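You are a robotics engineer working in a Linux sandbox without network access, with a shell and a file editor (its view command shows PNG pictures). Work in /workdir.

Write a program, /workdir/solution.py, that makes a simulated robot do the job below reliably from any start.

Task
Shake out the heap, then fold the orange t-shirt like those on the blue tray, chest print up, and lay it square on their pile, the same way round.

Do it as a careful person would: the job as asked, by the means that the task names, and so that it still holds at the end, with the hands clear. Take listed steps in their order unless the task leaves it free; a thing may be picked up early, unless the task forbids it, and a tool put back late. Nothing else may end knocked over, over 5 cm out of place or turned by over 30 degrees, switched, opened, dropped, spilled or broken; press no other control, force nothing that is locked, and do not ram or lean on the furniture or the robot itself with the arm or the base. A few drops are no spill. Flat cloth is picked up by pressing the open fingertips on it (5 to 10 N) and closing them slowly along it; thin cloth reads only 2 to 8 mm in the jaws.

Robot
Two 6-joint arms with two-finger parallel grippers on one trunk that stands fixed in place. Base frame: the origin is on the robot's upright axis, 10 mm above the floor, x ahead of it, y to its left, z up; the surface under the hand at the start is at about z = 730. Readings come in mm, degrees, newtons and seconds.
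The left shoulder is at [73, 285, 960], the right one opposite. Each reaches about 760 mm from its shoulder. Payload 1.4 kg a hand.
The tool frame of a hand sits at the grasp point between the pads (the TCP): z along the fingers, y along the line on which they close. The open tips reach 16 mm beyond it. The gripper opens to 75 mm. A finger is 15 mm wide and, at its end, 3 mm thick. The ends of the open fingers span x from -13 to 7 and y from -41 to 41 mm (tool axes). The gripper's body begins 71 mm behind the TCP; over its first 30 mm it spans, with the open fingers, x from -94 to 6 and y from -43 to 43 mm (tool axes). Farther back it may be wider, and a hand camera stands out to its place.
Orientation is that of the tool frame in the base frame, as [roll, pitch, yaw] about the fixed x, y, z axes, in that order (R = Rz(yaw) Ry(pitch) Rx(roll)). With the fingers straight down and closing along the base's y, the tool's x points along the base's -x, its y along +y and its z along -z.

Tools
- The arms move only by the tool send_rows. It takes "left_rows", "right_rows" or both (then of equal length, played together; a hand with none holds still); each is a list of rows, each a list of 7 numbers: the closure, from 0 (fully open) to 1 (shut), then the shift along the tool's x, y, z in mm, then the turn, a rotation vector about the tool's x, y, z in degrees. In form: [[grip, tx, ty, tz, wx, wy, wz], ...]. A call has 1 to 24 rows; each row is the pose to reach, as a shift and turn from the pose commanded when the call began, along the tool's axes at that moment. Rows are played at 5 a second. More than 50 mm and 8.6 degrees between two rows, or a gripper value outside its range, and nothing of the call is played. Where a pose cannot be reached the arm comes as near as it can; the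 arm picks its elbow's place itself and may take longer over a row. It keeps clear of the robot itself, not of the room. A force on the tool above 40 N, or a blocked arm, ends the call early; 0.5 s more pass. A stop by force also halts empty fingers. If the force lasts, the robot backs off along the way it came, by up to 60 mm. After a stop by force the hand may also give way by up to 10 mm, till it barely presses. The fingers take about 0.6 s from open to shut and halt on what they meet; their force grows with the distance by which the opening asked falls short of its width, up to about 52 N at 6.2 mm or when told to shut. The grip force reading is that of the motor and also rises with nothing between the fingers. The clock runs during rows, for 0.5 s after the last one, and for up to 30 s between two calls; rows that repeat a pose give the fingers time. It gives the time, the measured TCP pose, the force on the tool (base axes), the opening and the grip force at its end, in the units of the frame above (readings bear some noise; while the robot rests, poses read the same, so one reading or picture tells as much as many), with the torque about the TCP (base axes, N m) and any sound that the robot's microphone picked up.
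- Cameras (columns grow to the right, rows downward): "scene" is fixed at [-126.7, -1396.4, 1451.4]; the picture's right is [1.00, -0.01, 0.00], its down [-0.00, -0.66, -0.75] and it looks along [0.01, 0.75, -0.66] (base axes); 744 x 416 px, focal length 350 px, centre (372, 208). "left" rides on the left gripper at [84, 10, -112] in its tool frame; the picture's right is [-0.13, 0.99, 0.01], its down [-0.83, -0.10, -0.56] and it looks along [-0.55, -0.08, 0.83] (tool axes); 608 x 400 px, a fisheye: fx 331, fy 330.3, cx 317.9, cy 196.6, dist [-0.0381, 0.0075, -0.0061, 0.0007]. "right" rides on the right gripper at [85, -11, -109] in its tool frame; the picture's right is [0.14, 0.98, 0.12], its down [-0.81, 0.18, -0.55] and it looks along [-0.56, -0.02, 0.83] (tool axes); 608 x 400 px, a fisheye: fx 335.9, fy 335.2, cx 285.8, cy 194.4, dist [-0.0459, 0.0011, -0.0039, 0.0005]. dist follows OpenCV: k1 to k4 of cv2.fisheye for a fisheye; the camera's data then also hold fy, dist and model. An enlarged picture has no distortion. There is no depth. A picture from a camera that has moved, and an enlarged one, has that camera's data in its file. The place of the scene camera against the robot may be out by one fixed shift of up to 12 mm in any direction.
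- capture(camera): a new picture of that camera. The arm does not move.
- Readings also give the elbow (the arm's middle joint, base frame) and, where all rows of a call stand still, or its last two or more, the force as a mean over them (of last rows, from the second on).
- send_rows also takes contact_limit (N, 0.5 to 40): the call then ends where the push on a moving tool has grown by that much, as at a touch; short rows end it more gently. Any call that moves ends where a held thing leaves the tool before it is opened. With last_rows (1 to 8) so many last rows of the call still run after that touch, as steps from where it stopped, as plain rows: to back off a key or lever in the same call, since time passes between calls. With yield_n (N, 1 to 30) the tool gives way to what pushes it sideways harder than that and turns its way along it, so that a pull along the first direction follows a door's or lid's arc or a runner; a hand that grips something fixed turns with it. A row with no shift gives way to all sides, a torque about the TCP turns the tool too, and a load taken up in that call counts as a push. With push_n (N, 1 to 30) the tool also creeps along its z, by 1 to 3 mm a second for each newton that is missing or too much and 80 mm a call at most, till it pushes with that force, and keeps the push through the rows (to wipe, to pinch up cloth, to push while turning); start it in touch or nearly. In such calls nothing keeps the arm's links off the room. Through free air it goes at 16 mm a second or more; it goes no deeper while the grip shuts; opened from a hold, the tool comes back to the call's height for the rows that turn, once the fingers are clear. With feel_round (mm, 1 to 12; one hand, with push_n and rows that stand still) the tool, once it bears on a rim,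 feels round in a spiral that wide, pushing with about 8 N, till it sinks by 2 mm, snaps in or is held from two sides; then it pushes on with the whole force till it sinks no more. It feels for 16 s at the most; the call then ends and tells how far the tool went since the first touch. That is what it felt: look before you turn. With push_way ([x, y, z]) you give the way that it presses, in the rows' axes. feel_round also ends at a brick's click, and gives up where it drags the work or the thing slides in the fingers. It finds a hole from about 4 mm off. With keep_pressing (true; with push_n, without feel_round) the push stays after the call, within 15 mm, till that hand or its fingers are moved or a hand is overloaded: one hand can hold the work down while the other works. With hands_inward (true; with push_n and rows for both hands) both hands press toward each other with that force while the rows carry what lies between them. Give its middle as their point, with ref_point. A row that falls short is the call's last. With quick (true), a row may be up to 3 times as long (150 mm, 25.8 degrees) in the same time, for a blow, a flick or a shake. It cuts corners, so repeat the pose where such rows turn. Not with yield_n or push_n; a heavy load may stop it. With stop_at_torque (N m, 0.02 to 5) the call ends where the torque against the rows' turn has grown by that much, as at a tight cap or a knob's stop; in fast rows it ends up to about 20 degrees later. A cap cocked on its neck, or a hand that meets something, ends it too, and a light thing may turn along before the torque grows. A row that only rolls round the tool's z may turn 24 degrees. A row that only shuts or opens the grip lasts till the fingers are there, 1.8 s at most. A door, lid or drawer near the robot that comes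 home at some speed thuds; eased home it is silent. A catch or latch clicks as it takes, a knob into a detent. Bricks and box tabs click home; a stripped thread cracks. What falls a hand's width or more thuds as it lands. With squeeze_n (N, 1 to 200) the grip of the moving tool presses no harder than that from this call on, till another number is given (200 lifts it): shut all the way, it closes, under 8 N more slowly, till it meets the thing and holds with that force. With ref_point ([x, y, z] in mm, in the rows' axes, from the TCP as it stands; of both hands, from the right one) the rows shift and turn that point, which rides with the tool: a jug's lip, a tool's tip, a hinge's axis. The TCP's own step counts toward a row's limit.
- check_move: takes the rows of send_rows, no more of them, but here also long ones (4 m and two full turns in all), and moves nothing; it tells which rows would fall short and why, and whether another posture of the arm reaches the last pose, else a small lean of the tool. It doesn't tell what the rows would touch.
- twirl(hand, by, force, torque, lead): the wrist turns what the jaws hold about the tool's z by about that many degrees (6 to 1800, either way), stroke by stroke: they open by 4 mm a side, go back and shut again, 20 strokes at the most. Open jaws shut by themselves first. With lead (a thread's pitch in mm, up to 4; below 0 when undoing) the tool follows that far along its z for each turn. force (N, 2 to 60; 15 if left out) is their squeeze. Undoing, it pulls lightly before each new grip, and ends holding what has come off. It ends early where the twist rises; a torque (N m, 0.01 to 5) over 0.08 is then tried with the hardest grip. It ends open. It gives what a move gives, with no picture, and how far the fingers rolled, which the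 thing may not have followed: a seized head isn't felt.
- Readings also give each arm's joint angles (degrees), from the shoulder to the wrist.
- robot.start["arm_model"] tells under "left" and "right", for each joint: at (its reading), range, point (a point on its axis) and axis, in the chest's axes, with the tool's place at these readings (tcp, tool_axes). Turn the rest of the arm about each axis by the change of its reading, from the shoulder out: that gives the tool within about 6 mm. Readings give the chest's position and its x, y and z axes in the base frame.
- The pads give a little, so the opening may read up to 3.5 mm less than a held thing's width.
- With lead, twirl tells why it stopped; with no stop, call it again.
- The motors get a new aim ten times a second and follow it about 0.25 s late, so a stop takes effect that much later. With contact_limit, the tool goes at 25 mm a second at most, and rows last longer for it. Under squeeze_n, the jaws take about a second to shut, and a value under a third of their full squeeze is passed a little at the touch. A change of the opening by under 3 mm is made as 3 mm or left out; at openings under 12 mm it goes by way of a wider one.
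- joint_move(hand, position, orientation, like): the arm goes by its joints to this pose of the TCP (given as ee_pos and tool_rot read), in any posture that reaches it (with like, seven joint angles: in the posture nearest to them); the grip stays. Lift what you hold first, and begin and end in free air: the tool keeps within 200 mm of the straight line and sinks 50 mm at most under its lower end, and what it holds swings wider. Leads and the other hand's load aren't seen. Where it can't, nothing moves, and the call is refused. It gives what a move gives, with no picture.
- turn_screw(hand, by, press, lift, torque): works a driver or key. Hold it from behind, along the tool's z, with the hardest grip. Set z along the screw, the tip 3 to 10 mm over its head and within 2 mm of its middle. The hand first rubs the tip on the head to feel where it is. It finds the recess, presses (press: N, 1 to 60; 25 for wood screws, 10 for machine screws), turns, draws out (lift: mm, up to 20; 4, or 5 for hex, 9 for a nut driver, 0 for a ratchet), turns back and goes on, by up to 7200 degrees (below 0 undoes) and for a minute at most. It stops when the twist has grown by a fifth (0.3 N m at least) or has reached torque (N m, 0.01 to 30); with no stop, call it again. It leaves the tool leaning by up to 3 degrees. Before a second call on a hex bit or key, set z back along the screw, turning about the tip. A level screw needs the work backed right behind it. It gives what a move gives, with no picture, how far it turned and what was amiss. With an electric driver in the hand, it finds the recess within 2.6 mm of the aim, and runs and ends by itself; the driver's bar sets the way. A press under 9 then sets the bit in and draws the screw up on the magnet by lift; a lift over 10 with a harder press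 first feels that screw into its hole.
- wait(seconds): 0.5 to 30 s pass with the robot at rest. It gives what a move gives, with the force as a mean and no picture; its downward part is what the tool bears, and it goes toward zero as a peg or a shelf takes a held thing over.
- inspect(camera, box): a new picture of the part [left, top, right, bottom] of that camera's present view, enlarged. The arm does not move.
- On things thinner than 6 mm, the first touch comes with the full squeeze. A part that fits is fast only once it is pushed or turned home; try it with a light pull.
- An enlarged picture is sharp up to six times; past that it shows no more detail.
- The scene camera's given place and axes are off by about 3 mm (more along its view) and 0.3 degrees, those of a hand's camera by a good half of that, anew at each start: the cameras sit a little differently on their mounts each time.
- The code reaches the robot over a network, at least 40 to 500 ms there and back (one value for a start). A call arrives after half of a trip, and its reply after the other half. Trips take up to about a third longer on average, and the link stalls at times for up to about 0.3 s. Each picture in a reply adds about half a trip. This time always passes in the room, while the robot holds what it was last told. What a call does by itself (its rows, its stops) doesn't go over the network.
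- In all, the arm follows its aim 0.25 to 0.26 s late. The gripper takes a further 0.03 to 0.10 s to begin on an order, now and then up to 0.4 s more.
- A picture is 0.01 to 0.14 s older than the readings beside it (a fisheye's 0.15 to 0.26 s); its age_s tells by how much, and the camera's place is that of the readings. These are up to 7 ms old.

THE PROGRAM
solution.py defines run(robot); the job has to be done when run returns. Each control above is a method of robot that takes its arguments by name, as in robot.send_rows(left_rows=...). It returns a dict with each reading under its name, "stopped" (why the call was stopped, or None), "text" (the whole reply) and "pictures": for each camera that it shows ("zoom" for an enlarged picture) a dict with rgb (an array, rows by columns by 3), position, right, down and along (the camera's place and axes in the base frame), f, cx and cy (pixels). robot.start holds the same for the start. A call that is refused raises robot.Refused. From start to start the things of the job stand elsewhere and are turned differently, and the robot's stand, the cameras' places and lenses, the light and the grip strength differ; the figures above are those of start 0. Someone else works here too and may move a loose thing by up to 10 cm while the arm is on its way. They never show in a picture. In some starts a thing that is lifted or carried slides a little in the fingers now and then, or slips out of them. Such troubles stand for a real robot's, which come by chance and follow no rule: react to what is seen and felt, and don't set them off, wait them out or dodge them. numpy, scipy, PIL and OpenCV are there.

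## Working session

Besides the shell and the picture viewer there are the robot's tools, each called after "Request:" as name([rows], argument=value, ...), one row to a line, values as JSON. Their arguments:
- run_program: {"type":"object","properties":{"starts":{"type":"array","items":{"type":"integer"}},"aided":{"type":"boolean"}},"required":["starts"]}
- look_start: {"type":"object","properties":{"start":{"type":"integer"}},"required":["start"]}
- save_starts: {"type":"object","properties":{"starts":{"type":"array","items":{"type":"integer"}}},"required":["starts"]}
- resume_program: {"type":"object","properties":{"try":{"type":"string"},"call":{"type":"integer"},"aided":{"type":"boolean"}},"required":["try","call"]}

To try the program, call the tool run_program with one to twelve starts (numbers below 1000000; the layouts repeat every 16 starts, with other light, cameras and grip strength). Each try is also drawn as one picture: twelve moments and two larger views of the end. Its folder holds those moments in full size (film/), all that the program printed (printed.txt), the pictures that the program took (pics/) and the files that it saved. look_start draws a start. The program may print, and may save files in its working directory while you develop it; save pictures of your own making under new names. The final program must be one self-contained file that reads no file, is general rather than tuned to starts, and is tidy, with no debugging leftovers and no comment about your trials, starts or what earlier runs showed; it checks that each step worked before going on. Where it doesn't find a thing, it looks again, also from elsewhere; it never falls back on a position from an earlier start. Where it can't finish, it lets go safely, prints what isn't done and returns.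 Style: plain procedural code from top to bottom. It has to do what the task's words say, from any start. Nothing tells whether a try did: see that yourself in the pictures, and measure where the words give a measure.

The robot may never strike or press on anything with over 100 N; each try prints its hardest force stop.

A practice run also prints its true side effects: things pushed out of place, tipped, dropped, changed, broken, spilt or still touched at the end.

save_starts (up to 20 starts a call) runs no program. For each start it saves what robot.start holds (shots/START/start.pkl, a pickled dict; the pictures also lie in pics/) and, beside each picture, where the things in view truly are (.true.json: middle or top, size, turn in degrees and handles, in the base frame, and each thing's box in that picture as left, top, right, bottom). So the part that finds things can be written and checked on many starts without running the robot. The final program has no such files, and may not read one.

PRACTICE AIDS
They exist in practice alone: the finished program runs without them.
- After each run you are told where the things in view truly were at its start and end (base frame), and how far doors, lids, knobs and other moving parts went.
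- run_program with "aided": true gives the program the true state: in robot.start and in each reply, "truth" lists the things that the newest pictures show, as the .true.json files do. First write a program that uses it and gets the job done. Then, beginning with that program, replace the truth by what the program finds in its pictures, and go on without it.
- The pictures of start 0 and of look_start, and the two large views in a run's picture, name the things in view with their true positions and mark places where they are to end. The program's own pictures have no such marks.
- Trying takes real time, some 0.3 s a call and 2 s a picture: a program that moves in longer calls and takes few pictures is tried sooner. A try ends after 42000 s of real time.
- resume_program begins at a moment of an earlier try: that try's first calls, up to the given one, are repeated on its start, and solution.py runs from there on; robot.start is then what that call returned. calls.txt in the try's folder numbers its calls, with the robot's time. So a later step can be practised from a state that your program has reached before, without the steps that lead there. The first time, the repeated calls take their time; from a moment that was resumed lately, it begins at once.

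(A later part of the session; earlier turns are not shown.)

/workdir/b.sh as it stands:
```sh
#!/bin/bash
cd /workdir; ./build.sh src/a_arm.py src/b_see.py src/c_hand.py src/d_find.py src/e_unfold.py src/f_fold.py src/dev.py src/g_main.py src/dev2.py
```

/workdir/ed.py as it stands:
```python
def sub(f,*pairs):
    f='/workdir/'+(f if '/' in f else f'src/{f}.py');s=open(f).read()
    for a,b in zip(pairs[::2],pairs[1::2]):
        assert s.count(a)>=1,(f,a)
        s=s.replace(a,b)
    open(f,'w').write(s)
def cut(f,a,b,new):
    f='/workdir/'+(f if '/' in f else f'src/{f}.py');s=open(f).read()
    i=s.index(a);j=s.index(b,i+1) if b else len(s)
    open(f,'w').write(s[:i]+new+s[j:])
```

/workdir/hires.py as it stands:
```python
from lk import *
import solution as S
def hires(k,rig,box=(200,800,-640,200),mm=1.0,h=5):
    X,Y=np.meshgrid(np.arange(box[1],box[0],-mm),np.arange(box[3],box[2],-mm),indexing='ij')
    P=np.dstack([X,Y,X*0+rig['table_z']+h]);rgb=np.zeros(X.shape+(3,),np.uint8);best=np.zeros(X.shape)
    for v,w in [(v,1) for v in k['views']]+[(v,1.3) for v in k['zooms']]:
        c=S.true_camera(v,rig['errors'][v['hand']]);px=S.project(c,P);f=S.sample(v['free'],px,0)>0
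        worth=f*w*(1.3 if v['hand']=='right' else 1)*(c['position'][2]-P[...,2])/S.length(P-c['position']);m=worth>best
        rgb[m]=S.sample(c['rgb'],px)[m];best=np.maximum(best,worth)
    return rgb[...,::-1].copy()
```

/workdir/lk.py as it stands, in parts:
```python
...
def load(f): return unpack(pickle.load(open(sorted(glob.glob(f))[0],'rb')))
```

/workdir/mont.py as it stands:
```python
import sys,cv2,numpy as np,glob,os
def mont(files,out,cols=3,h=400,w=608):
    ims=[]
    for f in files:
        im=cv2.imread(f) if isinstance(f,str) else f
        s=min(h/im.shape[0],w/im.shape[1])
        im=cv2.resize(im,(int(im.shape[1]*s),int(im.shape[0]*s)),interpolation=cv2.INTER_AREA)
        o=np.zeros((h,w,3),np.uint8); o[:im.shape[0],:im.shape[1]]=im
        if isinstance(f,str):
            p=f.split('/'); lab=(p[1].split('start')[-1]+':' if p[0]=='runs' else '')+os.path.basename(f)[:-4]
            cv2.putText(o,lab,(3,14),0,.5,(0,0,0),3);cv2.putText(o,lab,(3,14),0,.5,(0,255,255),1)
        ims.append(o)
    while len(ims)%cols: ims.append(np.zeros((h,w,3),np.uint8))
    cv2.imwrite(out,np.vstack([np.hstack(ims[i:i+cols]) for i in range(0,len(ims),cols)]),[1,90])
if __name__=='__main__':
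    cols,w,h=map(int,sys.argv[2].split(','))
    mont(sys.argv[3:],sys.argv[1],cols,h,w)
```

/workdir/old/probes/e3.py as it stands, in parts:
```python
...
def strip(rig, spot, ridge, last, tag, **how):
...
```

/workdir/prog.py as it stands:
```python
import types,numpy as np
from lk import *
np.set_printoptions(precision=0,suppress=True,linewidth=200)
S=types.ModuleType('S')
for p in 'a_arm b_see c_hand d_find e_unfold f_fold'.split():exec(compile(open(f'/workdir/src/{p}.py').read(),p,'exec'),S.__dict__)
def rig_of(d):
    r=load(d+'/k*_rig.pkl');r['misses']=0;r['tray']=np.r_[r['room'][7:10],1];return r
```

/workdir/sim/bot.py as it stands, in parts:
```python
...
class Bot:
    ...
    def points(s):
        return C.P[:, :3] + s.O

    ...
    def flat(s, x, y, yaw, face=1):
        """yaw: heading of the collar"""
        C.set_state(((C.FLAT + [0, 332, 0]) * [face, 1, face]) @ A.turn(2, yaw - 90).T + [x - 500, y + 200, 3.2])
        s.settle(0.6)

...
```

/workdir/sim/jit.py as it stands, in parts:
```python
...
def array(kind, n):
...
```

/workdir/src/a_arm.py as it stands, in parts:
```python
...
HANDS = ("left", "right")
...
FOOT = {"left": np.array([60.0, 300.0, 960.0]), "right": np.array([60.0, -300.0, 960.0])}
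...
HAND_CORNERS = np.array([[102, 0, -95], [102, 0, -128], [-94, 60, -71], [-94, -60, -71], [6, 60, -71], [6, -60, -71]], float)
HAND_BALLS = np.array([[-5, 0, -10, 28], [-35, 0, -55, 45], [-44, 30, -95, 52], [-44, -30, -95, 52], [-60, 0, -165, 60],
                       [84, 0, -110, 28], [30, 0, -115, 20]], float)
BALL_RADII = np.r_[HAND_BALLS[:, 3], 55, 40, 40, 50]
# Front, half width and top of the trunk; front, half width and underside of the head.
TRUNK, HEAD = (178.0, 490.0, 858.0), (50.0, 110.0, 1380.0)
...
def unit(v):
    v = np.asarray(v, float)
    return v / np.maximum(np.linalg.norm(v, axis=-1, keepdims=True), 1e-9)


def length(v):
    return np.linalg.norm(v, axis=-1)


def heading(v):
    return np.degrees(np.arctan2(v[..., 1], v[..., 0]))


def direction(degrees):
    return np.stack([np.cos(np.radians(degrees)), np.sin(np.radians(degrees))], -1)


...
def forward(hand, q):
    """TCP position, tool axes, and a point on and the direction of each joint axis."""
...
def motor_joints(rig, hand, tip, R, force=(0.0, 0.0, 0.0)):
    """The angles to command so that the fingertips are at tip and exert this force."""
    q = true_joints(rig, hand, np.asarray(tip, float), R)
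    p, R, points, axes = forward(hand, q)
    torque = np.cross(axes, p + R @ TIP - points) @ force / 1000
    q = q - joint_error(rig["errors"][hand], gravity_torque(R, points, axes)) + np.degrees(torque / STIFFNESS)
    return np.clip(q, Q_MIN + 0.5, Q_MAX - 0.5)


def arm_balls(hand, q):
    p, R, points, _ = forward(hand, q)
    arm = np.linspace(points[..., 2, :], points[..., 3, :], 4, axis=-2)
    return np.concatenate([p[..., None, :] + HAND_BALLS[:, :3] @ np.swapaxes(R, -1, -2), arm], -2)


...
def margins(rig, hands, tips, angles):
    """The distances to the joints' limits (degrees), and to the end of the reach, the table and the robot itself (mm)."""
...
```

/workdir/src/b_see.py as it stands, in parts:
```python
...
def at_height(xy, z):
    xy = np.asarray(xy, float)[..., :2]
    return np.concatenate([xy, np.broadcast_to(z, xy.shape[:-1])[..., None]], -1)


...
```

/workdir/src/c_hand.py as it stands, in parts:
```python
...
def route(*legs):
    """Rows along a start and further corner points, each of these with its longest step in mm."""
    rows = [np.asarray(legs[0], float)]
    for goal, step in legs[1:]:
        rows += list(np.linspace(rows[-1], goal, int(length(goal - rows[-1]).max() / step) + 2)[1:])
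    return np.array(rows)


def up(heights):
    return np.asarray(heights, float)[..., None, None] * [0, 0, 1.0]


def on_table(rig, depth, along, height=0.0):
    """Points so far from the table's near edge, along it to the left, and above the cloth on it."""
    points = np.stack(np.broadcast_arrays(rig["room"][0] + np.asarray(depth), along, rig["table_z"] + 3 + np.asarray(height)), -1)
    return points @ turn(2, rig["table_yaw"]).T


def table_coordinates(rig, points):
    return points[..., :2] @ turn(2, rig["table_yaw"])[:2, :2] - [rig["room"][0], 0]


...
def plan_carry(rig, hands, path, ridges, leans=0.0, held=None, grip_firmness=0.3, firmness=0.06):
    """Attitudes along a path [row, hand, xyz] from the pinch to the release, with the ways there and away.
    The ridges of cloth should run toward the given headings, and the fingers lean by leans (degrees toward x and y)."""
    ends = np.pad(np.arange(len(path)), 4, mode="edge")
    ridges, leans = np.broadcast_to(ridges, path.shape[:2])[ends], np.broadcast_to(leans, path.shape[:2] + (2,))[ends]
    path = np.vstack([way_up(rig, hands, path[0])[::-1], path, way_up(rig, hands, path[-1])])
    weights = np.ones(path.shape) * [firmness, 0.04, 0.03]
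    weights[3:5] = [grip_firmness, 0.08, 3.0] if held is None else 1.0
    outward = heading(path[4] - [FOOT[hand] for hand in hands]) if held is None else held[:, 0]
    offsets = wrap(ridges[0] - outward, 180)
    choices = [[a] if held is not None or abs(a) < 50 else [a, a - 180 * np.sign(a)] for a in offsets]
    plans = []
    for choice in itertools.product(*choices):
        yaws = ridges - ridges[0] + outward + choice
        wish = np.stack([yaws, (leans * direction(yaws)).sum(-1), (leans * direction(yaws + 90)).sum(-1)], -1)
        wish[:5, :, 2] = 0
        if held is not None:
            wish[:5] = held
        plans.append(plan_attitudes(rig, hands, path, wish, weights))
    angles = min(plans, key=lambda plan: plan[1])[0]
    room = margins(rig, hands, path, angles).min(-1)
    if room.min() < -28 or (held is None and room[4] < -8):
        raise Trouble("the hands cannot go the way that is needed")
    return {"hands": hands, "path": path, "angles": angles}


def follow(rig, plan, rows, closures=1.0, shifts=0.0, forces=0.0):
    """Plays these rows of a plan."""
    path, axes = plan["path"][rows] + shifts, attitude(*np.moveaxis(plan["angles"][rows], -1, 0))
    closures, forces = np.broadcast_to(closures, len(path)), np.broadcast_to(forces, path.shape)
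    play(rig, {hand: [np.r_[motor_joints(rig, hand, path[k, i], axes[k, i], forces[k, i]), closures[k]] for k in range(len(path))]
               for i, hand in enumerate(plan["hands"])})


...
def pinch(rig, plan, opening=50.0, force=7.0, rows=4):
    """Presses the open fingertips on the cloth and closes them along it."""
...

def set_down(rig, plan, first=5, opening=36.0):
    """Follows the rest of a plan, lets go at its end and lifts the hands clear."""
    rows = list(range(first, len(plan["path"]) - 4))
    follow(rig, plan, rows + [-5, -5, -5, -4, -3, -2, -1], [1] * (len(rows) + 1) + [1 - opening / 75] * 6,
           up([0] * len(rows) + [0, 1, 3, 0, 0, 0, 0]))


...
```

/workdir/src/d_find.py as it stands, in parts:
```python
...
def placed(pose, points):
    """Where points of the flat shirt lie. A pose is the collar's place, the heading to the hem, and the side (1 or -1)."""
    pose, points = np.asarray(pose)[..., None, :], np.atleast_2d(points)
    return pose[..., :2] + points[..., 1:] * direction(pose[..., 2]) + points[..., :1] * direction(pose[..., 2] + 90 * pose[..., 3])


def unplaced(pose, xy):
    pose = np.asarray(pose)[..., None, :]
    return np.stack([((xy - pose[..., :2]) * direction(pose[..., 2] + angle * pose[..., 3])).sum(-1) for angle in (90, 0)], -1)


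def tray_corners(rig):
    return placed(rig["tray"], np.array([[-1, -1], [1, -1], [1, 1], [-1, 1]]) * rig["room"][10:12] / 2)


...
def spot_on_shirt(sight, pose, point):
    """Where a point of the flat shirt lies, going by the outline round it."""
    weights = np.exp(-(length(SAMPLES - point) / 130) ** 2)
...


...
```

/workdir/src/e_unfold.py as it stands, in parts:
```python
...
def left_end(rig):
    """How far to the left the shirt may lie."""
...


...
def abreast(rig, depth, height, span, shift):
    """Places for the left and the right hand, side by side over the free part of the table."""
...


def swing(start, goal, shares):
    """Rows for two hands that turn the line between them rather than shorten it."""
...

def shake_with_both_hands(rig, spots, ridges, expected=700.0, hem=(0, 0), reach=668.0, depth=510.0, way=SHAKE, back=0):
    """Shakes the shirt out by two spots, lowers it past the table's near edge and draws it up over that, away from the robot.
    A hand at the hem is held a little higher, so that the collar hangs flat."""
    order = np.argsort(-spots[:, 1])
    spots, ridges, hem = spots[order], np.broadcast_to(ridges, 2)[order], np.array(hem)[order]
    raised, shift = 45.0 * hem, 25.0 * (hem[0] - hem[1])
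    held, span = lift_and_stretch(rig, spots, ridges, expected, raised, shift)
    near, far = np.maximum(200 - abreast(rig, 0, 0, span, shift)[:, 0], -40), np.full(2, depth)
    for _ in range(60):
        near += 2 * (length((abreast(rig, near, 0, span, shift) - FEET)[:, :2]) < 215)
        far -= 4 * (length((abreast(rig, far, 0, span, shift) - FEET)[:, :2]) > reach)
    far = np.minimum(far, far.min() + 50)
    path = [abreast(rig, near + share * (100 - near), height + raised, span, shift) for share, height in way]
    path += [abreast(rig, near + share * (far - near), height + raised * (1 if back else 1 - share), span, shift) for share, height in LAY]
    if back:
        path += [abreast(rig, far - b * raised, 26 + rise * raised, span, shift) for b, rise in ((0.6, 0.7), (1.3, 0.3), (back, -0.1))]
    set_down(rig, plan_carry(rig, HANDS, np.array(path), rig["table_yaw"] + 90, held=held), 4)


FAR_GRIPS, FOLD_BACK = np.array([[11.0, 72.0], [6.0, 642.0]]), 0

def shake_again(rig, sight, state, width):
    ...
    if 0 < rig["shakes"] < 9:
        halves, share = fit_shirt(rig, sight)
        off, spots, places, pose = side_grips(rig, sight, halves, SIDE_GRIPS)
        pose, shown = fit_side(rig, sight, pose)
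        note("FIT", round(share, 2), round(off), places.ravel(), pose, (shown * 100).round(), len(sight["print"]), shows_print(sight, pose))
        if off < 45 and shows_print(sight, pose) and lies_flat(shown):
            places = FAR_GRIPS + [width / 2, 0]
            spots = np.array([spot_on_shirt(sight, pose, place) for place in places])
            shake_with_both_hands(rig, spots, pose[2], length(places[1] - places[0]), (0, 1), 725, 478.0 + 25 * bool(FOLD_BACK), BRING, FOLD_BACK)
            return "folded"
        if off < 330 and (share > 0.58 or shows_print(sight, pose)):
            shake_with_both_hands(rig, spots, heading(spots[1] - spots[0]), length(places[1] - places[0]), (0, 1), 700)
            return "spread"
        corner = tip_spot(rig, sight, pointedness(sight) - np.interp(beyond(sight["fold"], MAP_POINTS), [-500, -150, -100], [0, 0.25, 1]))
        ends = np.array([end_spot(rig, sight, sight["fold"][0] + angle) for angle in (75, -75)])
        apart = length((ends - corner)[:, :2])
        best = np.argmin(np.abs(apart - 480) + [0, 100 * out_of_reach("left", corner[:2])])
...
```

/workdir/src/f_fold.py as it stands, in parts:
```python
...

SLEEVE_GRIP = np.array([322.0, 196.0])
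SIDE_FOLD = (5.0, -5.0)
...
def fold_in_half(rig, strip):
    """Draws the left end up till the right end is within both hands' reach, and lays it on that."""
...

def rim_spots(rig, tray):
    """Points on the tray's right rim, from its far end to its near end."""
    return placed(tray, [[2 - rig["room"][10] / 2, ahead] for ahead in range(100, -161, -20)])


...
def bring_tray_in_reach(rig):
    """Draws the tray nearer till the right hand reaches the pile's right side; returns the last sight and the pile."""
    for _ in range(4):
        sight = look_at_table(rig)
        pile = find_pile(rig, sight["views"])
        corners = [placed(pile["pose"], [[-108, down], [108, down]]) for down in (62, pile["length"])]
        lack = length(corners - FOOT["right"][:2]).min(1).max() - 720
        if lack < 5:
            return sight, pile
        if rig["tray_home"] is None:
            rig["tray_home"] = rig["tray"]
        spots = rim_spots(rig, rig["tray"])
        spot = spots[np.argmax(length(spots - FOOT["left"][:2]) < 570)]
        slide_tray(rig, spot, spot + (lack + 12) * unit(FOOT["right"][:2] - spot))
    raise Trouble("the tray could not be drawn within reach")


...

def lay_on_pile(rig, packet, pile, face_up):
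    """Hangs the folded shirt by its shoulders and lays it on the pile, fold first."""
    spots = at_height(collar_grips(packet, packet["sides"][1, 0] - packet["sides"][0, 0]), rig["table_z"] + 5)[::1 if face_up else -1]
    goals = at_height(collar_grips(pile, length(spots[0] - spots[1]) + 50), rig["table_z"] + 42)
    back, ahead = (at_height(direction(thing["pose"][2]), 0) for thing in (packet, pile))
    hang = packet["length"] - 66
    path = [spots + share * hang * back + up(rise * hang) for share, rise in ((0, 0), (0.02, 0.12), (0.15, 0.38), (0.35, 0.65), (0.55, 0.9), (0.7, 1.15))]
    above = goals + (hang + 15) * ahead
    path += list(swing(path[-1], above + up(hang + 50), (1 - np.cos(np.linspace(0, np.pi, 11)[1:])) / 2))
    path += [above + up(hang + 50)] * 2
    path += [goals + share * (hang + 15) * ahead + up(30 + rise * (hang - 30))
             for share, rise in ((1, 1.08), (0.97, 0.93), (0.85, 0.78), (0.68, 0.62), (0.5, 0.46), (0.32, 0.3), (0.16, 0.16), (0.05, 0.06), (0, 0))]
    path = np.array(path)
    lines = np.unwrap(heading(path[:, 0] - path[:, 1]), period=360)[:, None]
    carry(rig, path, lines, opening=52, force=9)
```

```bash
cd /workdir; cat lk.py vw.py sn.py; head -5 runs/012_start5/calls.txt; grep -n -E "^LOOK|^TRAY" runs/012_start5/log.txt | sed -n 11,16p;  grep -n -E "^LOOK|^TRAY" runs/012_start4/log.txt | sed -n 17,22p; ls runs/012_start5
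```

```text
import pickle,cv2,numpy as np,glob
def unpack(o):
    if isinstance(o,dict): return {k:unpack(v) for k,v in o.items()}
    if isinstance(o,list): return [unpack(v) for v in o]
    if isinstance(o,tuple) and len(o)==3 and isinstance(o[0],str) and o[0]=='png': return cv2.imdecode(o[1],-1).astype(o[2])
    return o
def load(f): return unpack(pickle.load(open(sorted(glob.glob(f))[0],'rb')))
"""vw.py run starts cols mm [k numbers]: looks of real runs from above, with true corners and the pinches that followed"""
import sys,re
from hires import *
from mont import mont
run,starts,cols,mm=sys.argv[1],sys.argv[2].split(','),int(sys.argv[3]),float(sys.argv[4]);want=sys.argv[5:]
box=eval(S.os.environ.get('BOX','(150,820,-680,260)'));ims=[]
px=lambda p:(int((box[3]-p[1])/mm),int((box[1]-p[0])/mm))
for n in starts:
    d=f'runs/{run}_start{n}';rig=load(d+'/k00_rig.pkl');log=open(d+'/log.txt').read()
    for f in sorted(glob.glob(d+'/k*_look.pkl')):
        i=int(re.search(r'/k(\d+)',f)[1])
        if want and str(i) not in want and f'{n}:{i}' not in want:continue
        k=load(f);im=hires(k,rig,box,mm/2,float(S.os.environ.get('H',5)));im=cv2.resize(im,None,fx=.5,fy=.5,interpolation=cv2.INTER_AREA)
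        t=k['truth'].get('orange t-shirt')
        if t and 'own_corners' in t:
            for p,c in zip(t['own_corners']+[t['neck']],[(0,0,255),(0,255,255),(0,255,0),(255,255,0),(255,0,255)]):cv2.circle(im,px(p),4,c,1)
        m=re.search(rf'LOOK {i}\n(?:(?!LOOK).)*?PLAN (\w+)[^\[]*\[([^\]]*)\]',log,re.S)
        if m:
            for p in np.array(m[2].split(),float).reshape(-1,3):cv2.drawMarker(im,px(p),(255,255,255),0,9,1)
        cv2.putText(im,f'{n}:{i} {m[1] if m else ""}',(3,12),0,.45,(0,255,255),1);ims.append(im)
mont(ims,'v/m.jpg',cols,*ims[0].shape[:2])
"""sn.py run cols w h n:k[:i] ..."""
import sys
from lk import *
from mont import mont
ims=[]
for a in sys.argv[5:]:
    n,k,*i=a.split(':');s=load(f'runs/{sys.argv[1]}_start{n}/k{int(k):02d}_*.pkl')
    for j,p in enumerate(s.get('pics') or [s['side']]):
        if p is not None and (not i or str(j) in i[0]):
            im=p['rgb'][...,::-1].copy();cv2.putText(im,f'{n}:{k}',(3,22),0,.8,(0,255,255),2);ims.append(im)
mont(ims,'v/m.jpg',int(sys.argv[2]),int(sys.argv[4]),int(sys.argv[3]))
1 0.8 s joint_move
2 1.6 s joint_move
3 3.3 s send_rows
4 3.4 s capture
5 3.6 s capture
77:LOOK 6
78:TRAY [515.  324.2   9.6   1. ] calls 177
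93:LOOK 7
94:TRAY [506.  325.2   9.4   1. ] calls 204
108:LOOK 8
109:TRAY [512.  324.2  10.5   1. ] calls 230
125:LOOK 9
126:TRAY [518.9 350.5   7.6   1. ] calls 258
141:LOOK 10
142:TRAY [518.9 349.5   7.6   1. ] calls 285
157:LOOK 11
158:TRAY [516.9 350.5   7.6   1. ] calls 311
calls.txt
film
film.png
k00_rig.pkl
k01_look.pkl
k02_look.pkl
k03_look.pkl
k04_look.pkl
k05_look.pkl
k06_look.pkl
k07_look.pkl
k08_look.pkl
k09_look.pkl
k10_look.pkl
k11_look.pkl
k12_look.pkl
k13_look.pkl
k14_look.pkl
k15_look.pkl
k16_look.pkl
k17_look.pkl
k18_look.pkl
log.txt
pics
printed.txt
solution.py
```

```bash
cd /workdir; ls runs/012_start3 | tr '\n' ' '; export OMP_NUM_THREADS=1; BOX='(150,850,-680,560)' python3 vw.py 012 3 2 1.6 8 9 11 12
```

```text
calls.txt film film.png k00_rig.pkl k01_look.pkl k02_look.pkl k03_look.pkl k04_look.pkl k05_look.pkl k06_look.pkl k07_look.pkl k08_look.pkl k09_look.pkl k10_snap_fold_near_side.pkl k11_look.pkl k12_look.pkl k13_snap_fold_in_half.pkl k14_look.pkl k15_look.pkl k16_look.pkl k17_look.pkl k18_look.pkl k19_look.pkl k20_look.pkl log.txt pics printed.txt solution.py 
```

View /workdir/v/m.jpg

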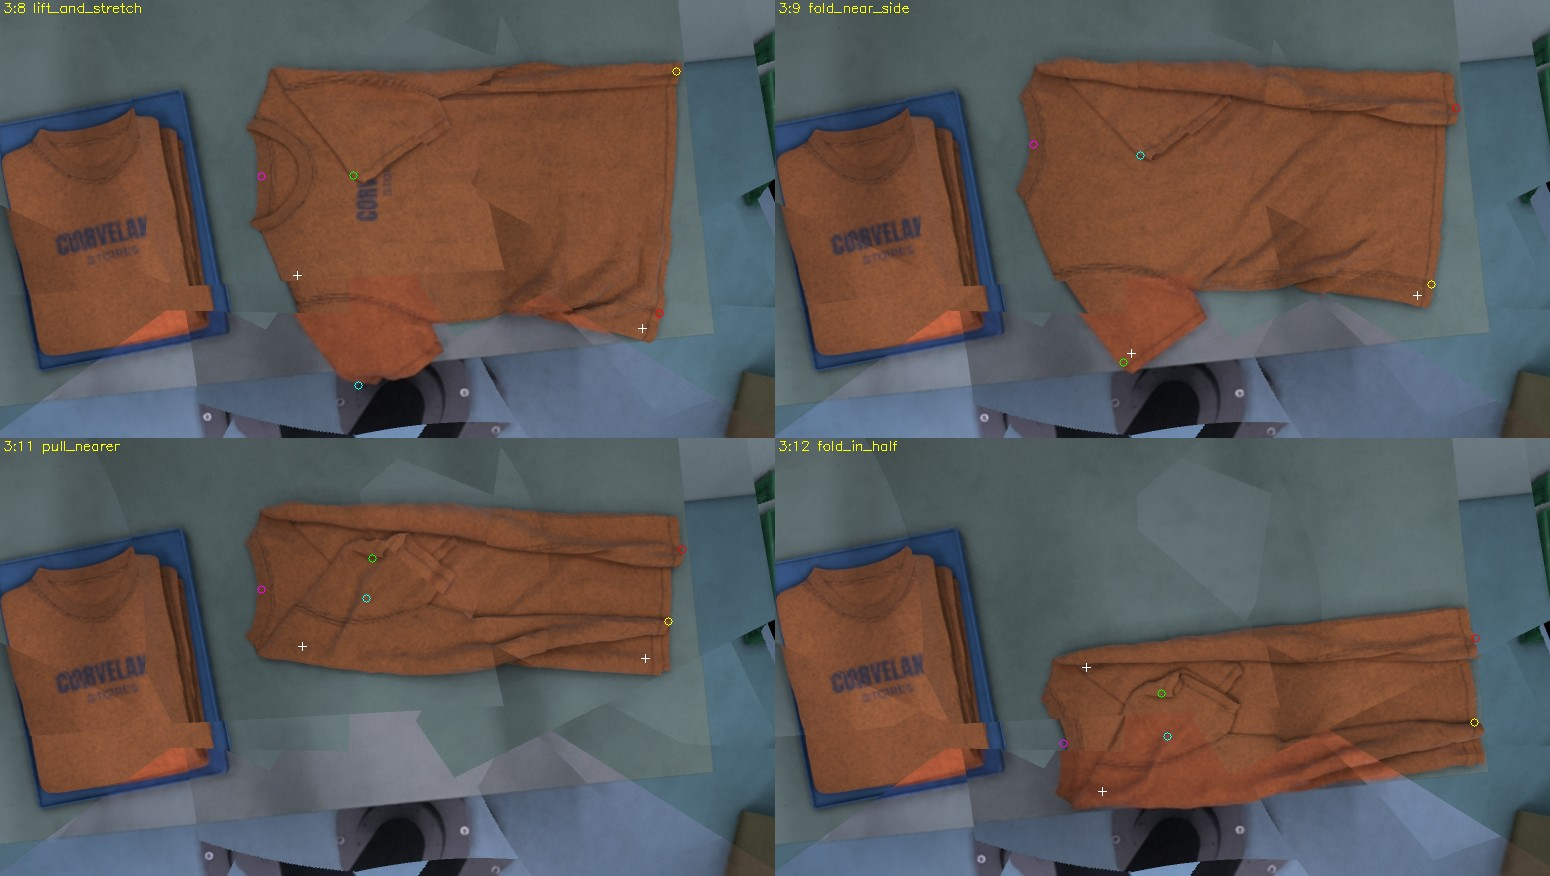

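```bash
cd /workdir; grep -B3 "^FAR" runs/012_start[2456]/log.txt | grep -E "LOOK|FAR" | cut -c1-200; export OMP_NUM_THREADS=1; python3 vw.py 012 2,4,5,6 3 1.8 5:7 4:9 4:11 6:16 2:14 4:16
```

```text
runs/012_start4/log.txt-LOOK 10
runs/012_start4/log.txt:FAR [ 565.8 -548.1   94.6    1. ] [ 80.  81.  97.  77.  72.  79. 100.  99.  29.] [191.9 215.3] 2.2435188487652056 0
runs/012_start4/log.txt-LOOK 12
runs/012_start4/log.txt:FAR [ 575.5 -549.1   94.6    1. ] [81. 85. 98. 80. 73. 78. 99. 98. 30.] [184.1 211. ] 1.2710652135838814 0
runs/012_start5/log.txt-LOOK 8
runs/012_start5/log.txt:FAR [ 525.4 -641.5   93.4    1. ] [79. 76. 99. 90. 83. 70. 92. 98. 19.] [185.6 223.1] 4.969058318155049 0
runs/012_start5/log.txt-LOOK 10
runs/012_start5/log.txt:FAR [ 520.3 -628.1   92.1    1. ] [96. 95. 99. 92. 82. 63. 96. 98. 24.] [189.4 218.2] 5.680167245929368 0
runs/012_start5/log.txt-LOOK 12
runs/012_start5/log.txt:FAR [ 527.3 -627.6   93.1    1. ] [ 83.  94. 100.  94.  73.  52.  90.  98.  43.] [188.3 202.2] 4.96153461806108 0
runs/012_start6/log.txt-LOOK 12
runs/012_start6/log.txt:FAR [582.2 159.6 268.5  -1. ] [ 72.  84.  98.  88.  81.  97. 100.  99.  33.] [176.5 199.6] 4.978374858743365 0
```

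View /workdir/v/m.jpg

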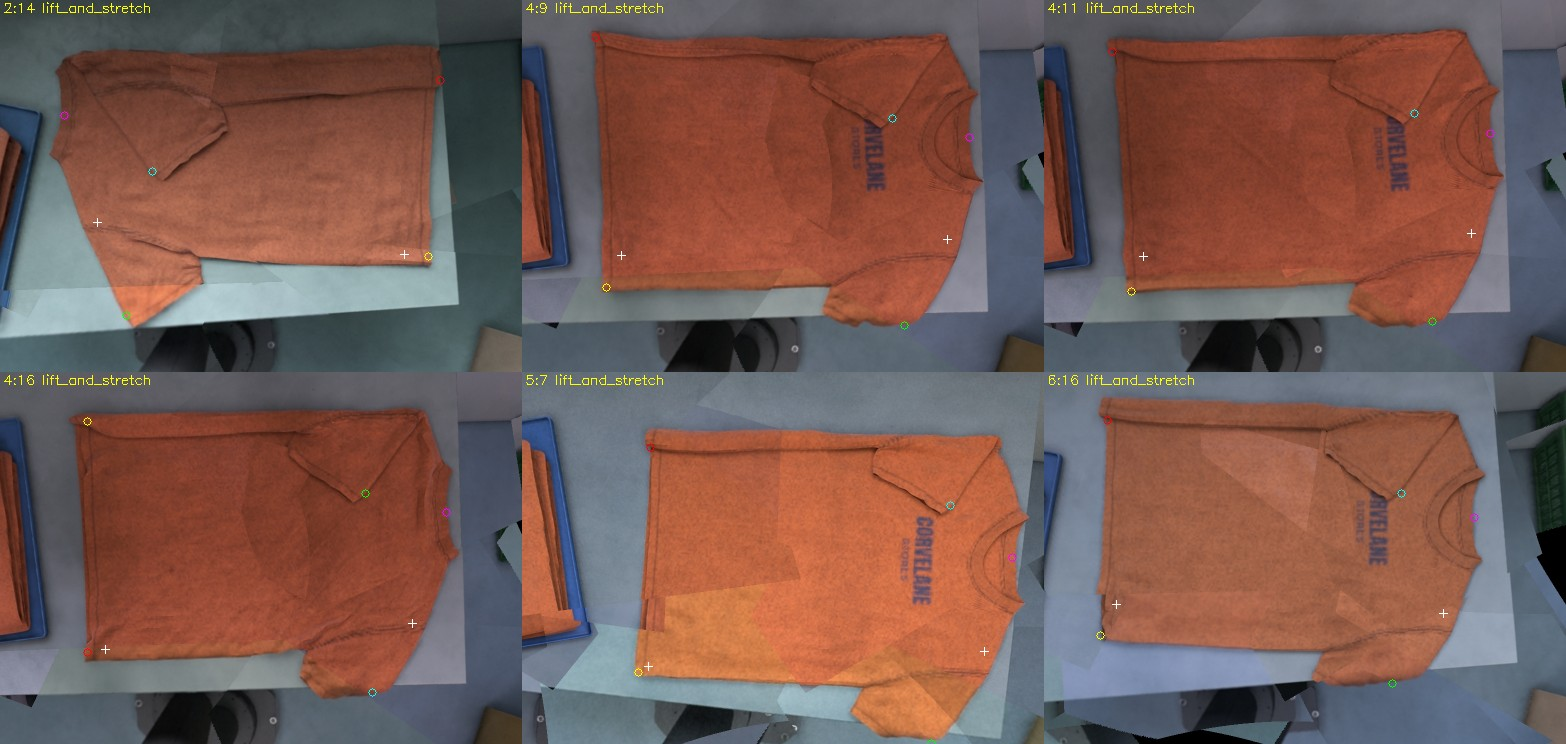

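```bash
cd /workdir; cat ed.py; cp -r src old/src_ctx5 2>/dev/null; cat > e1.py <<'E'
from ed import *
sub('src/a_arm.py','''HAND_BALLS = np.array([[-5, 0, -10, 28], [-35, 0, -55, 45], [-44, 30, -95, 52], [-44, -30, -95, 52], [-60, 0, -165, 60],
                       [84, 0, -110, 28], [30, 0, -115, 20]], float)
BALL_RADII = np.r_[HAND_BALLS[:, 3], 55, 40, 40, 50]
''','''# Balls that cover the hand (place in the tool's frame, radius) and the arm (link, place across and along it, radius).
HAND_BALLS = np.array([[-3, 0, -5, 28], [-15, 0, -55, 38], [-75, 0, -80, 34], [-44, 0, -125, 34], [-44, 0, -170, 38], [86, 0, -118, 18],
                       [35, 0, -122, 14]])
ARM_BALLS = np.array([[1, -14, 39, 59], [1, -9, 142, 48], [1, -7, 225, 58], [2, -53, 21, 87], [2, -49, 85, 44], [2, -24, 141, 39],
                      [2, -8, 211, 45], [2, 4, 253, 51], [3, -65, 67, 40]])
BALL_RADII = np.r_[HAND_BALLS[:, 3], ARM_BALLS[:, 3]]
''','''    p, R, points, _ = forward(hand, q)
    arm = np.linspace(points[..., 2, :], points[..., 3, :], 4, axis=-2)
''','''    p, R, points, axes = forward(hand, q)
    along = unit(np.diff(points, axis=-2))[..., ARM_BALLS[:, 0], :]
    arm = points[..., ARM_BALLS[:, 0], :] + ARM_BALLS[:, 1:2] * np.cross(axes[..., 1:2, :], along) + ARM_BALLS[:, 2:3] * along
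''')
sub('src/c_hand.py','''def set_down(rig, plan, first=5, opening=36.0):
    """Follows the rest of a plan, lets go at its end and lifts the hands clear."""
    rows = list(range(first, len(plan["path"]) - 4))
    follow(rig, plan, rows + [-5, -5, -5, -4, -3, -2, -1], [1] * (len(rows) + 1) + [1 - opening / 75] * 6,
           up([0] * len(rows) + [0, 1, 3, 0, 0, 0, 0]))
''','''def set_down(rig, plan, first=5, opening=36.0, strokes=0):
    """Follows the rest of a plan, lets go so many strokes before its end and lifts the hands clear."""
    last = len(plan["path"]) - 5 - strokes
    rows = [*range(first, last + 1), last]
    follow(rig, plan, rows + [last, *range(last, len(plan["path"]))], [1] * len(rows) + [1 - opening / 75] * (6 + strokes))
''','''        wish[:5, :, 2] = 0
''','')
E
PYTHONPATH=/workdir python3 e1.py; cat > tp.py <<'E'
from prog import *
import pickle
res=[]
def carry(rig,path,ridges,leans=0.0,**k):
    try:
        p=S.plan_carry(rig,S.HANDS,path,ridges,leans*0);m=S.margins(rig,S.HANDS,p['path'],p['angles']);res.append('%d@%d/%d'%(m.min(),*np.unravel_index(m.argmin(),m.shape)))
        global P;P=p
    except S.Trouble:res.append('X')
S.carry=carry
for n in range(1,13):
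    rig=pickle.load(open(f'v/rig{n}.pkl','rb'));res=[];rig['tray']=np.r_[rig['room'][7:10],1]
    d=max(32,290-S.on_table(rig,0,-100)[0])-22+133
    for left in (50,80,110,140):
        c=S.on_table(rig,d,left-680);strip=dict(pose=np.r_[c[:2],rig['table_yaw']+90,1],length=680,sides=np.array([[-133.]*9,[133.]*9]))
        S.fold_in_half(rig,strip)
    print(n,rig['room'][[0,2,4]],round(S.left_end(rig)),rig['tray'][:3],res)
print(np.c_[P['path'].reshape(-1,6),P['angles'].reshape(-1,6),S.margins(rig,S.HANDS,P['path'],P['angles']).min(-1)])
E
export OMP_NUM_THREADS=1; time python3 tp.py
```

```text
def sub(f,*pairs):
    f='/workdir/'+(f if '/' in f else f'src/{f}.py');s=open(f).read()
    for a,b in zip(pairs[::2],pairs[1::2]):
        assert s.count(a)>=1,(f,a)
        s=s.replace(a,b)
    open(f,'w').write(s)
def cut(f,a,b,new):
    f='/workdir/'+(f if '/' in f else f'src/{f}.py');s=open(f).read()
    i=s.index(a);j=s.index(b,i+1) if b else len(s)
    open(f,'w').write(s[:i]+new+s[j:])
1 [ 249. -582.   -0.] 119 [511. 346.  15.] ['4@4/82', '4@4/82', '4@4/82', '2@3/95']
2 [ 227. -589.    4.] 103 [452. 371. -11.] ['5@4/11', '3@4/95', '0@3/95', '1@4/95']
3 [ 255. -613.    6.] 127 [482. 378.  11.] ['5@3/11', '0@4/95', '0@4/95', 'X']
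4 [ 242. -588.    1.] 134 [520. 351.   8.] ['5@3/11', '4@4/82', '3@3/95', '0@4/95']
5 [ 225. -582.   -6.] 147 [515. 324.  10.] ['5@4/82', '4@4/82', '4@4/82', '5@4/82']
6 [ 245. -614.    5.] 142 [501. 410. -10.] ['5@3/11', '-1@3/95', '-5@3/95', '-4@4/95']
7 [ 240. -580.   -7.] 165 [564. 293.  -9.] ['4@4/82', '4@4/82', '4@4/82', '4@4/82']
8 [ 238. -601.    5.] 138 [448. 364.   6.] ['5@4/11', '4@3/11', '-1@3/95', 'X']
9 [ 247. -585.    2.] 190 [524. 396.  -0.] ['5@3/11', '4@4/82', '0@3/95', '0@4/95']
10 [ 229. -614.   -2.] 126 [494. 340. -16.] ['4@4/82', '0@4/95', '0@3/95', '-1@3/95']
11 [ 245. -606.   -1.] 163 [534. 357.   5.] ['4@4/82', '4@4/82', '3@3/95', '0@3/95']
12 [ 231. -584.    0.] 128 [529. 359. -14.] ['4@3/82', '4@4/82', '2@0/95', '-4@2/93']
[[ 309.  103.  918.  491.  102.  918.    2.  -18.   -3.   -4.    7.   35.    9.]
 [ 297.  113.  858.  503.  113.  858.    0.  -23.    1.   -4.    9.   34.    1.]
 [ 291.  117.  803.  509.  118.  803.  -14.  -31.   29.   -7.   11.   22.   -5.]
 [ 291.  117.  768.  509.  118.  768.    7.    9.    0.   16.   28.    1.    1.]
 [ 291.  117.  748.  509.  118.  748.   35.  -28.   -1.   15.   29.    1.    3.]
 [ 291.  117.  773.  509.  118.  773.   27.  -22.   -5.   10.   26.   10.    9.]
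 [ 291.  130.  815.  509.  131.  815.   19.  -16.   -6.    5.   25.   18.   12.]
 [ 291.  143.  857.  509.  144.  857.   14.  -11.   -6.    2.   25.   25.   11.]
 [ 291.  156.  898.  509.  157.  898.   10.   -7.   -6.   -2.   25.   32.   12.]
 [ 291.  179.  931.  509.  180.  931.    7.   -3.   -7.   -5.   26.   39.   11.]
 [ 291.  201.  963.  509.  202.  963.    6.    0.   -7.   -9.   27.   46.   11.]
 [ 290.  224.  996.  508.  225.  996.    4.    4.   -8.  -12.   28.   54.   11.]
 [ 290.  247. 1028.  508.  248. 1028.    4.    8.  -10.  -16.   30.   61.    8.]
 [ 290.  247. 1028.  508.  248. 1028.    3.    8.  -10.  -17.   29.   61.    9.]
 [ 291.  167. 1028.  509.  168. 1028.    2.    8.  -11.  -12.   24.   53.   12.]
 [ 291.   88. 1053.  509.   89. 1053.    2.    8.  -13.   -9.   20.   46.    9.]
 [ 291.   26. 1025.  509.   27. 1025.    2.    7.  -12.   -7.   16.   39.   14.]
 [ 292.  -52.  974.  510.  -51.  974.    1.    5.  -12.   -5.   13.   33.   19.]
 [ 292. -123.  912.  510. -122.  912.    1.    5.  -12.   -3.   11.   29.   22.]
 [ 292. -179.  850.  510. -178.  850.    1.    4.  -13.   -2.    9.   25.   20.]
 [ 293. -213.  799.  511. -212.  799.    1.    3.  -14.   -2.    8.   22.   13.]
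 [ 293. -223.  776.  511. -222.  776.    1.    3.  -15.   -1.    7.   19.   13.]
 [ 293. -223.  796.  511. -222.  796.    1.    3.  -16.   -1.    7.   18.   15.]
 [ 293. -223.  831.  511. -222.  831.    1.    2.  -18.   -1.    7.   17.   14.]
 [ 290. -217.  886.  510. -222.  886.    1.    2.  -20.   -1.    7.   16.   13.]
 [ 285. -206.  946.  510. -222.  946.    2.    2.  -23.   -1.    8.   16.   11.]]
real	0m4.952s
user	0m4.884s
sys	0m0.060s
```

```bash
cd /workdir; cat > e1.py <<'E'
from ed import *
cut('f_fold','SLEEVE_GRIP','def rim_spots','''SLEEVE_GRIP, HEM_GRIP = np.array([335.0, 172.0]), np.array([224.0, 660.0])
SIDE_FOLD = (5.0, 0.0)
FRICTION = 0.5


def carry(rig, path, ridges, leans=0.0, strokes=0, **how):
    """Pinches the cloth with both hands at the path's first row and lets go so many strokes before its last."""
    plan = plan_carry(rig, HANDS, path, ridges, leans)
    pinch(rig, plan, **how)
    set_down(rig, plan, strokes=strokes)


def stroked(path, way, distance):
    """The path with two more rows, on which the opened fingers stroke the pinched edge flat."""
    return np.vstack([path, [path[-1] + at_height(share * distance * direction(way), rise) for share, rise in ((0.5, 0), (1, 4))]])


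def fold_near_side(rig, sight, pose, line):
    """Turns the near sleeve and hem corner over onto the shirt's back, about a line so far from its middle at the shoulder and the hem."""
    candidates = np.array([spot_on_shirt(sight, pose, SLEEVE_GRIP - shift * np.array([0.8, 0.6])) for shift in range(0, 90, 8)])
    sleeve = candidates[np.argmax(np.minimum(table_coordinates(rig, candidates)[:, 0], 24))]
    grips = unplaced(pose, np.array([spot_on_shirt(sight, pose, HEM_GRIP), sleeve]))
    lines = np.interp(grips[:, 1], FAR_GRIPS[:, 1], line + SIDE_FOLD)
    radii = grips[:, 0] - lines
    path = [at_height(placed(pose, grips), rig["table_z"] + 3)]
    for out, rise in ((0.93, 0.2), (0.75, 0.5), (0.45, 0.8), (0.1, 0.97), (-0.2, 0.92), (-0.5, 0.72), (-0.75, 0.45), (-0.92, 0.2), (-1, 0)):
        xy = placed(pose, np.c_[lines + out * radii + 8 * (1 - out), grips[:, 1] + [5, 0]])
        path.append(at_height(xy, rig["table_z"] + np.array([16, 22]) + rise * (radii - 15)))
    path = stroked(np.array(path), pose[2] - 90, 40)
    carry(rig, path, pose[2], np.linspace(0, 30, len(path))[:, None, None] * direction(pose[2] - 90), 2, opening=44)


def near_side_grips(strip):
    """Spots at the hem and at the shoulder on the near side of the lengthwise folded shirt."""
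    return placed(strip["pose"], np.c_[strip["sides"][1, [-3, 2]] - 18, [strip["length"] - 40, 85]])


def pull_nearer(rig, strip):
    """Draws the lengthwise folded shirt by its near side to the table's near right corner."""
    spots = at_height(near_side_grips(strip), rig["table_z"] + 4)
    along = rig["room"][2] + 95 + np.array([length(spots[0] - spots[1]) + 4, 0])
    depth = max(32, 290 - on_table(rig, 0, -100)[0])
    carry(rig, route(spots, (spots + up(12), 20), (on_table(rig, depth, along, 14), 55)), strip["pose"][2], opening=46)


def fold_in_half(rig, strip):
    """Lifts the hem, draws the shirt along till its collar is within both hands' reach, and lays the hem on the shoulders."""
    pose, free = strip["pose"], strip["length"] - 20
    spots = at_height(placed(pose, np.c_[strip["sides"][:, -1] + [24, -24], [free, free]]), rig["table_z"] + 4)[::ORDER]
    ahead = at_height(direction(pose[2]), 0)
    goal = min(left_end(rig) - 370, -205) - table_coordinates(rig, spots)[:, 1].mean()
    lying = free + FRICTION * 280 - np.sqrt((FRICTION * 280) ** 2 + 280 ** 2 + 2 * FRICTION * 280 * free)
    top = goal - HEM_SHORT + lying + FRICTION * lying * np.arccosh(1 + 280 / (FRICTION * lying))
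    radius = (free - HEM_SHORT) / 2
    way = list(route((0, 0), (np.array([0, 25]), 30), (np.array([0.3 * top, 150]), 65), (np.array([top, 280]), 50)))
    way += [(top, 280), ((top + goal + radius) / 2, 280)]
    way += [(goal + radius * (1 - out), 24 + rise * (radius - 24))
            for out, rise in ((0, 0.95), (0.2, 0.88), (0.45, 0.7), (0.68, 0.48), (0.86, 0.26), (0.97, 0.08), (1, 0))]
    path = stroked(np.array([spots + shift * ahead + up(height) for shift, height in way]), pose[2] + 180, 45)
    carry(rig, path, pose[2] + 90, -np.linspace(6, 30, len(path))[:, None, None] * ahead[:2], 2, opening=52)


ORDER, HEM_SHORT = 1, 70


def collar_grips(packet, width):
    return placed(packet["pose"], [[width / 2 - 25, 48], [25 - width / 2, 48]])


''')
cut('f_fold','def lay_on_pile',None,'''def lay_on_pile(rig, packet, pile):
    """Hangs the folded shirt by its shoulders, turns its front toward the robot and lays it on the pile, fold first."""
    spots = at_height(collar_grips(packet, packet["sides"][1, 0] - packet["sides"][0, 0]), rig["table_z"] + 5)
    back, ahead = (at_height(direction(thing["pose"][2]), 0) for thing in (packet, pile))
    goals = at_height(collar_grips(pile, length(spots[0] - spots[1]) + 50)[::-1], rig["table_z"] + 42) + 15 * ahead
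    hang = packet["length"] - 70
    path = [spots + share * hang * back + up(rise * hang) for share, rise in ((0, 0), (0.02, 0.12), (0.15, 0.38), (0.35, 0.65), (0.55, 0.9), (0.7, 1.15))]
    above = goals + (hang + 15) * ahead
    path += list(swing(path[-1], above + up(hang + 50), (1 - np.cos(np.linspace(0, np.pi, 11)[1:])) / 2))
    path += [above + up(hang + 50)] * 2
    path += [goals + share * (hang + 15) * ahead + up(30 + rise * (hang - 30))
             for share, rise in ((1, 1.08), (0.97, 0.93), (0.85, 0.78), (0.68, 0.62), (0.5, 0.46), (0.32, 0.3), (0.16, 0.16), (0.05, 0.06), (0, 0))]
    path = stroked(np.array(path), pile["pose"][2] + 180, 55)
    lines = np.unwrap(heading(path[:, 0] - path[:, 1]), period=360)[:, None]
    carry(rig, path, lines, np.linspace(12, 35, len(path))[:, None, None] * direction(lines - 90), 2, opening=62, force=9)
''')
sub('f_fold','for down in (62, pile["length"])]\n        lack = length(corners - FOOT["right"][:2]).min(1).max() - 720','for down in (10, pile["length"])]\n        lack = length(corners - FOOT["right"][:2]).min(1).max() - 730')
sub('e_unfold',', way=SHAKE, back=0):',', way=SHAKE):','raised * (1 if back else 1 - share)','raised * (1 - share)','''    if back:
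        path += [abreast(rig, far - b * raised, 26 + rise * raised, span, shift) for b, rise in ((0.6, 0.7), (1.3, 0.3), (back, -0.1))]
''','','FAR_GRIPS, FOLD_BACK = np.array([[11.0, 72.0], [6.0, 642.0]]), 0','FAR_GRIPS = np.array([[5.0, 60.0], [18.0, 658.0]])','478.0 + 25 * bool(FOLD_BACK), BRING, FOLD_BACK)','478.0, BRING)')
E
PYTHONPATH=/workdir python3 e1.py; cat > tp.py <<'E'
from prog import *
import pickle
res=[]
def carry(rig,path,ridges,leans=0.0,*a,**k):
    try:
        p=S.plan_carry(rig,S.HANDS,path,ridges,leans);m=S.margins(rig,S.HANDS,p['path'],p['angles']);res.append('%d@%d/%d'%(m.min(),*np.unravel_index(m.argmin(),m.shape))+str(p['angles'][4,:,0].round().astype(int)))
        global P;P=p
    except S.Trouble:res.append('X')
S.carry=carry
def show():print(np.c_[P['path'].reshape(-1,6),P['angles'].reshape(-1,6),S.margins(rig,S.HANDS,P['path'],P['angles']).min(-1)].astype(int)[::2])
for n in range(1,13):
    rig=pickle.load(open(f'v/rig{n}.pkl','rb'));res=[];rig['tray']=np.r_[rig['room'][7:10],1]
    d=max(32,290-S.on_table(rig,0,-100)[0])-18+133
    c=S.on_table(rig,d,rig['room'][2]+10);strip=dict(pose=np.r_[c[:2],rig['table_yaw']+90,1],length=680,sides=np.array([[-133.]*9,[133.]*9]))
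    for S.ORDER in (-1,1):S.fold_in_half(rig,strip)
    if n==12:show()
    c=S.on_table(rig,d,min(S.left_end(rig)-370,-205)-50);strip.update(pose=np.r_[c[:2],rig['table_yaw']+90,1],length=345)
    t=rig['tray'].copy();pile=dict(pose=np.r_[S.placed(t,[0,171])[0],t[2]+180,1],length=342)
    far=S.placed(pile['pose'],[108,10])[0]-S.FOOT['right'][:2];lack=max(S.length(far)-730,0);pile['pose'][:2]-=lack*S.unit(far)
    S.lay_on_pile(rig,strip,pile)
    rig['tray'][:2]-=lack*S.unit(far)
    print(n,round(lack),c[1].round(),S.table_coordinates(rig,S.tray_corners(rig)).min(0),res)
show()
E
export OMP_NUM_THREADS=1; time python3 tp.py
```

```text
1 131 -302.0 [-68.  55.] ['3@3/95[ 8 15]', '7@3/45[  0 178]', '3@3/19[-54  -1]']
2 21 -285.0 [  3. 114.] ['-1@3/95[31 22]', '6@3/45[  5 179]', '3@0/95[-47   4]']
3 121 -251.0 [-43.  75.] ['0@4/95[27 27]', '5@3/45[  6 177]', '3@3/19[-40   5]']
4 119 -276.0 [-20.  82.] ['0@4/95[16 19]', '7@3/45[  1 179]', '3@3/19[-50   1]']
5 105 -318.0 [-55.  95.] ['5@3/82[-7 -6]', '4@3/85[-17 -12]', '3@3/19[-60  -7]']
6 89 -245.0 [-11. 109.] ['-3@3/95[30 20]', '7@13/40[5 4]', '-4@22/51[-189    4]']
7 65 -301.0 [ 36. 146.] ['4@4/82[ 0 11]', '6@23/0[-9 -7]', '3@3/19[-59  -7]']
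8 70 -247.0 [-14. 117.] ['4@3/94[37 19]', '6@3/45[  5 179]', '3@3/19[-42   4]']
9 126 -244.0 [-12. 131.] ['0@3/95[21 18]', '6@3/45[  2 177]', '-3@3/20[-189    1]']
10 14 -305.0 [ 14. 141.] ['2@3/95[14 16]', '4@4/85[-14  -9]', '3@3/19[-56  -2]']
11 125 -263.0 [-21. 105.] ['4@3/95[ 8 14]', '8@13/90[ -1 178]', '3@4/19[-51  -1]']
[[ 506   91  918  294   87  918    2   13  -14  177   -7   -4    9]
 [ 513   88  803  295   87  803    0    8   -9  178   -6    2   10]
 [ 513   88  748  295   87  748    0    5   -6  179   -5    5    9]
 [ 513  105  835  295  104  835    1    6  -16  177   -7   -3   10]
 [ 512  141  930  294  140  930    3    7  -26  177  -10  -13   10]
 [ 512  179  995  294  178  995    5    9  -36  177  -13  -21    9]
 [ 512  199 1028  294  198 1028    6   10  -44  178  -15  -21    8]
 [ 513   55 1029  295   54 1029    4    9  -43  176  -14   -5   10]
 [ 513  -77  962  295  -78  962    4    9  -45  173  -14   11   10]
 [ 514 -198  842  296 -199  842    7   11  -50  169  -14   27    9]
 [ 514 -239  772  296 -240  772   10   13  -56  166  -10   39    8]
 [ 514 -284  776  296 -285  776   16   17  -63  167  -12   45    8]
 [ 514 -284  831  296 -285  831   15   16  -64  170  -16   46    9]
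 [ 496 -260  946  326 -283  946   11   15  -62  170  -20   46    9]]
12 59 -290.0 [ 23. 115.] ['0@4/95[12 17]', '8@12/90[  0 179]', '-1@22/51[-115    0]']
[[ 289 -223  919  512 -241  919 -137   46    7    0    4   12   10]
 [ 297 -242  804  513 -241  804 -128   49   -1    0    4   12    9]
 [ 297 -242  749  513 -241  749 -115   46  -10    0    5   12    3]
 [ 297 -201  853  513 -200  853 -147   20    8   -5    9   22   10]
 [ 296  -91  996  512  -90  996 -171   -6    8  -13   13   32    8]
 [ 294  -35 1066  510  -43 1066 -185  -33   -6  -19   10   35    8]
 [ 284   75 1075  485   -3 1075 -204  -46  -31  -28    4   35    8]
 [ 290  243 1088  422   73 1088 -246  -41  -30  -40    0   35    6]
 [ 314  387 1101  341  173 1101 -257  -23  -34  -45  -13   34   11]
 [ 333  461 1110  288  250 1110 -267  -11  -38  -37  -27   36    4]
 [ 335  470 1111  281  261 1111 -274   -5  -39  -35  -39   31    1]
 [ 335  470 1080  281  261 1080 -278   -2  -37  -39  -46   22   -1]
 [ 377  459 1007  323  250 1007 -281   -1  -36  -43  -25   25    6]
 [ 475  434  929  421  225  929 -283    0  -35  -56    0   37    8]
 [ 571  409  855  517  200  855 -283    0  -35  -69    8   48    8]
 [ 616  398  816  562  189  816 -284    0  -35  -79   11   56    8]
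 [ 669  384  820  615  175  820 -284    0  -36  -85   11   60    9]
 [ 669  384  875  615  175  875 -284    0  -36  -88   11   63    9]
 [ 644  381  990  592  155  990 -283    0  -37  -89   12   65    9]]
real	0m6.382s
user	0m6.252s
sys	0m0.078s
```

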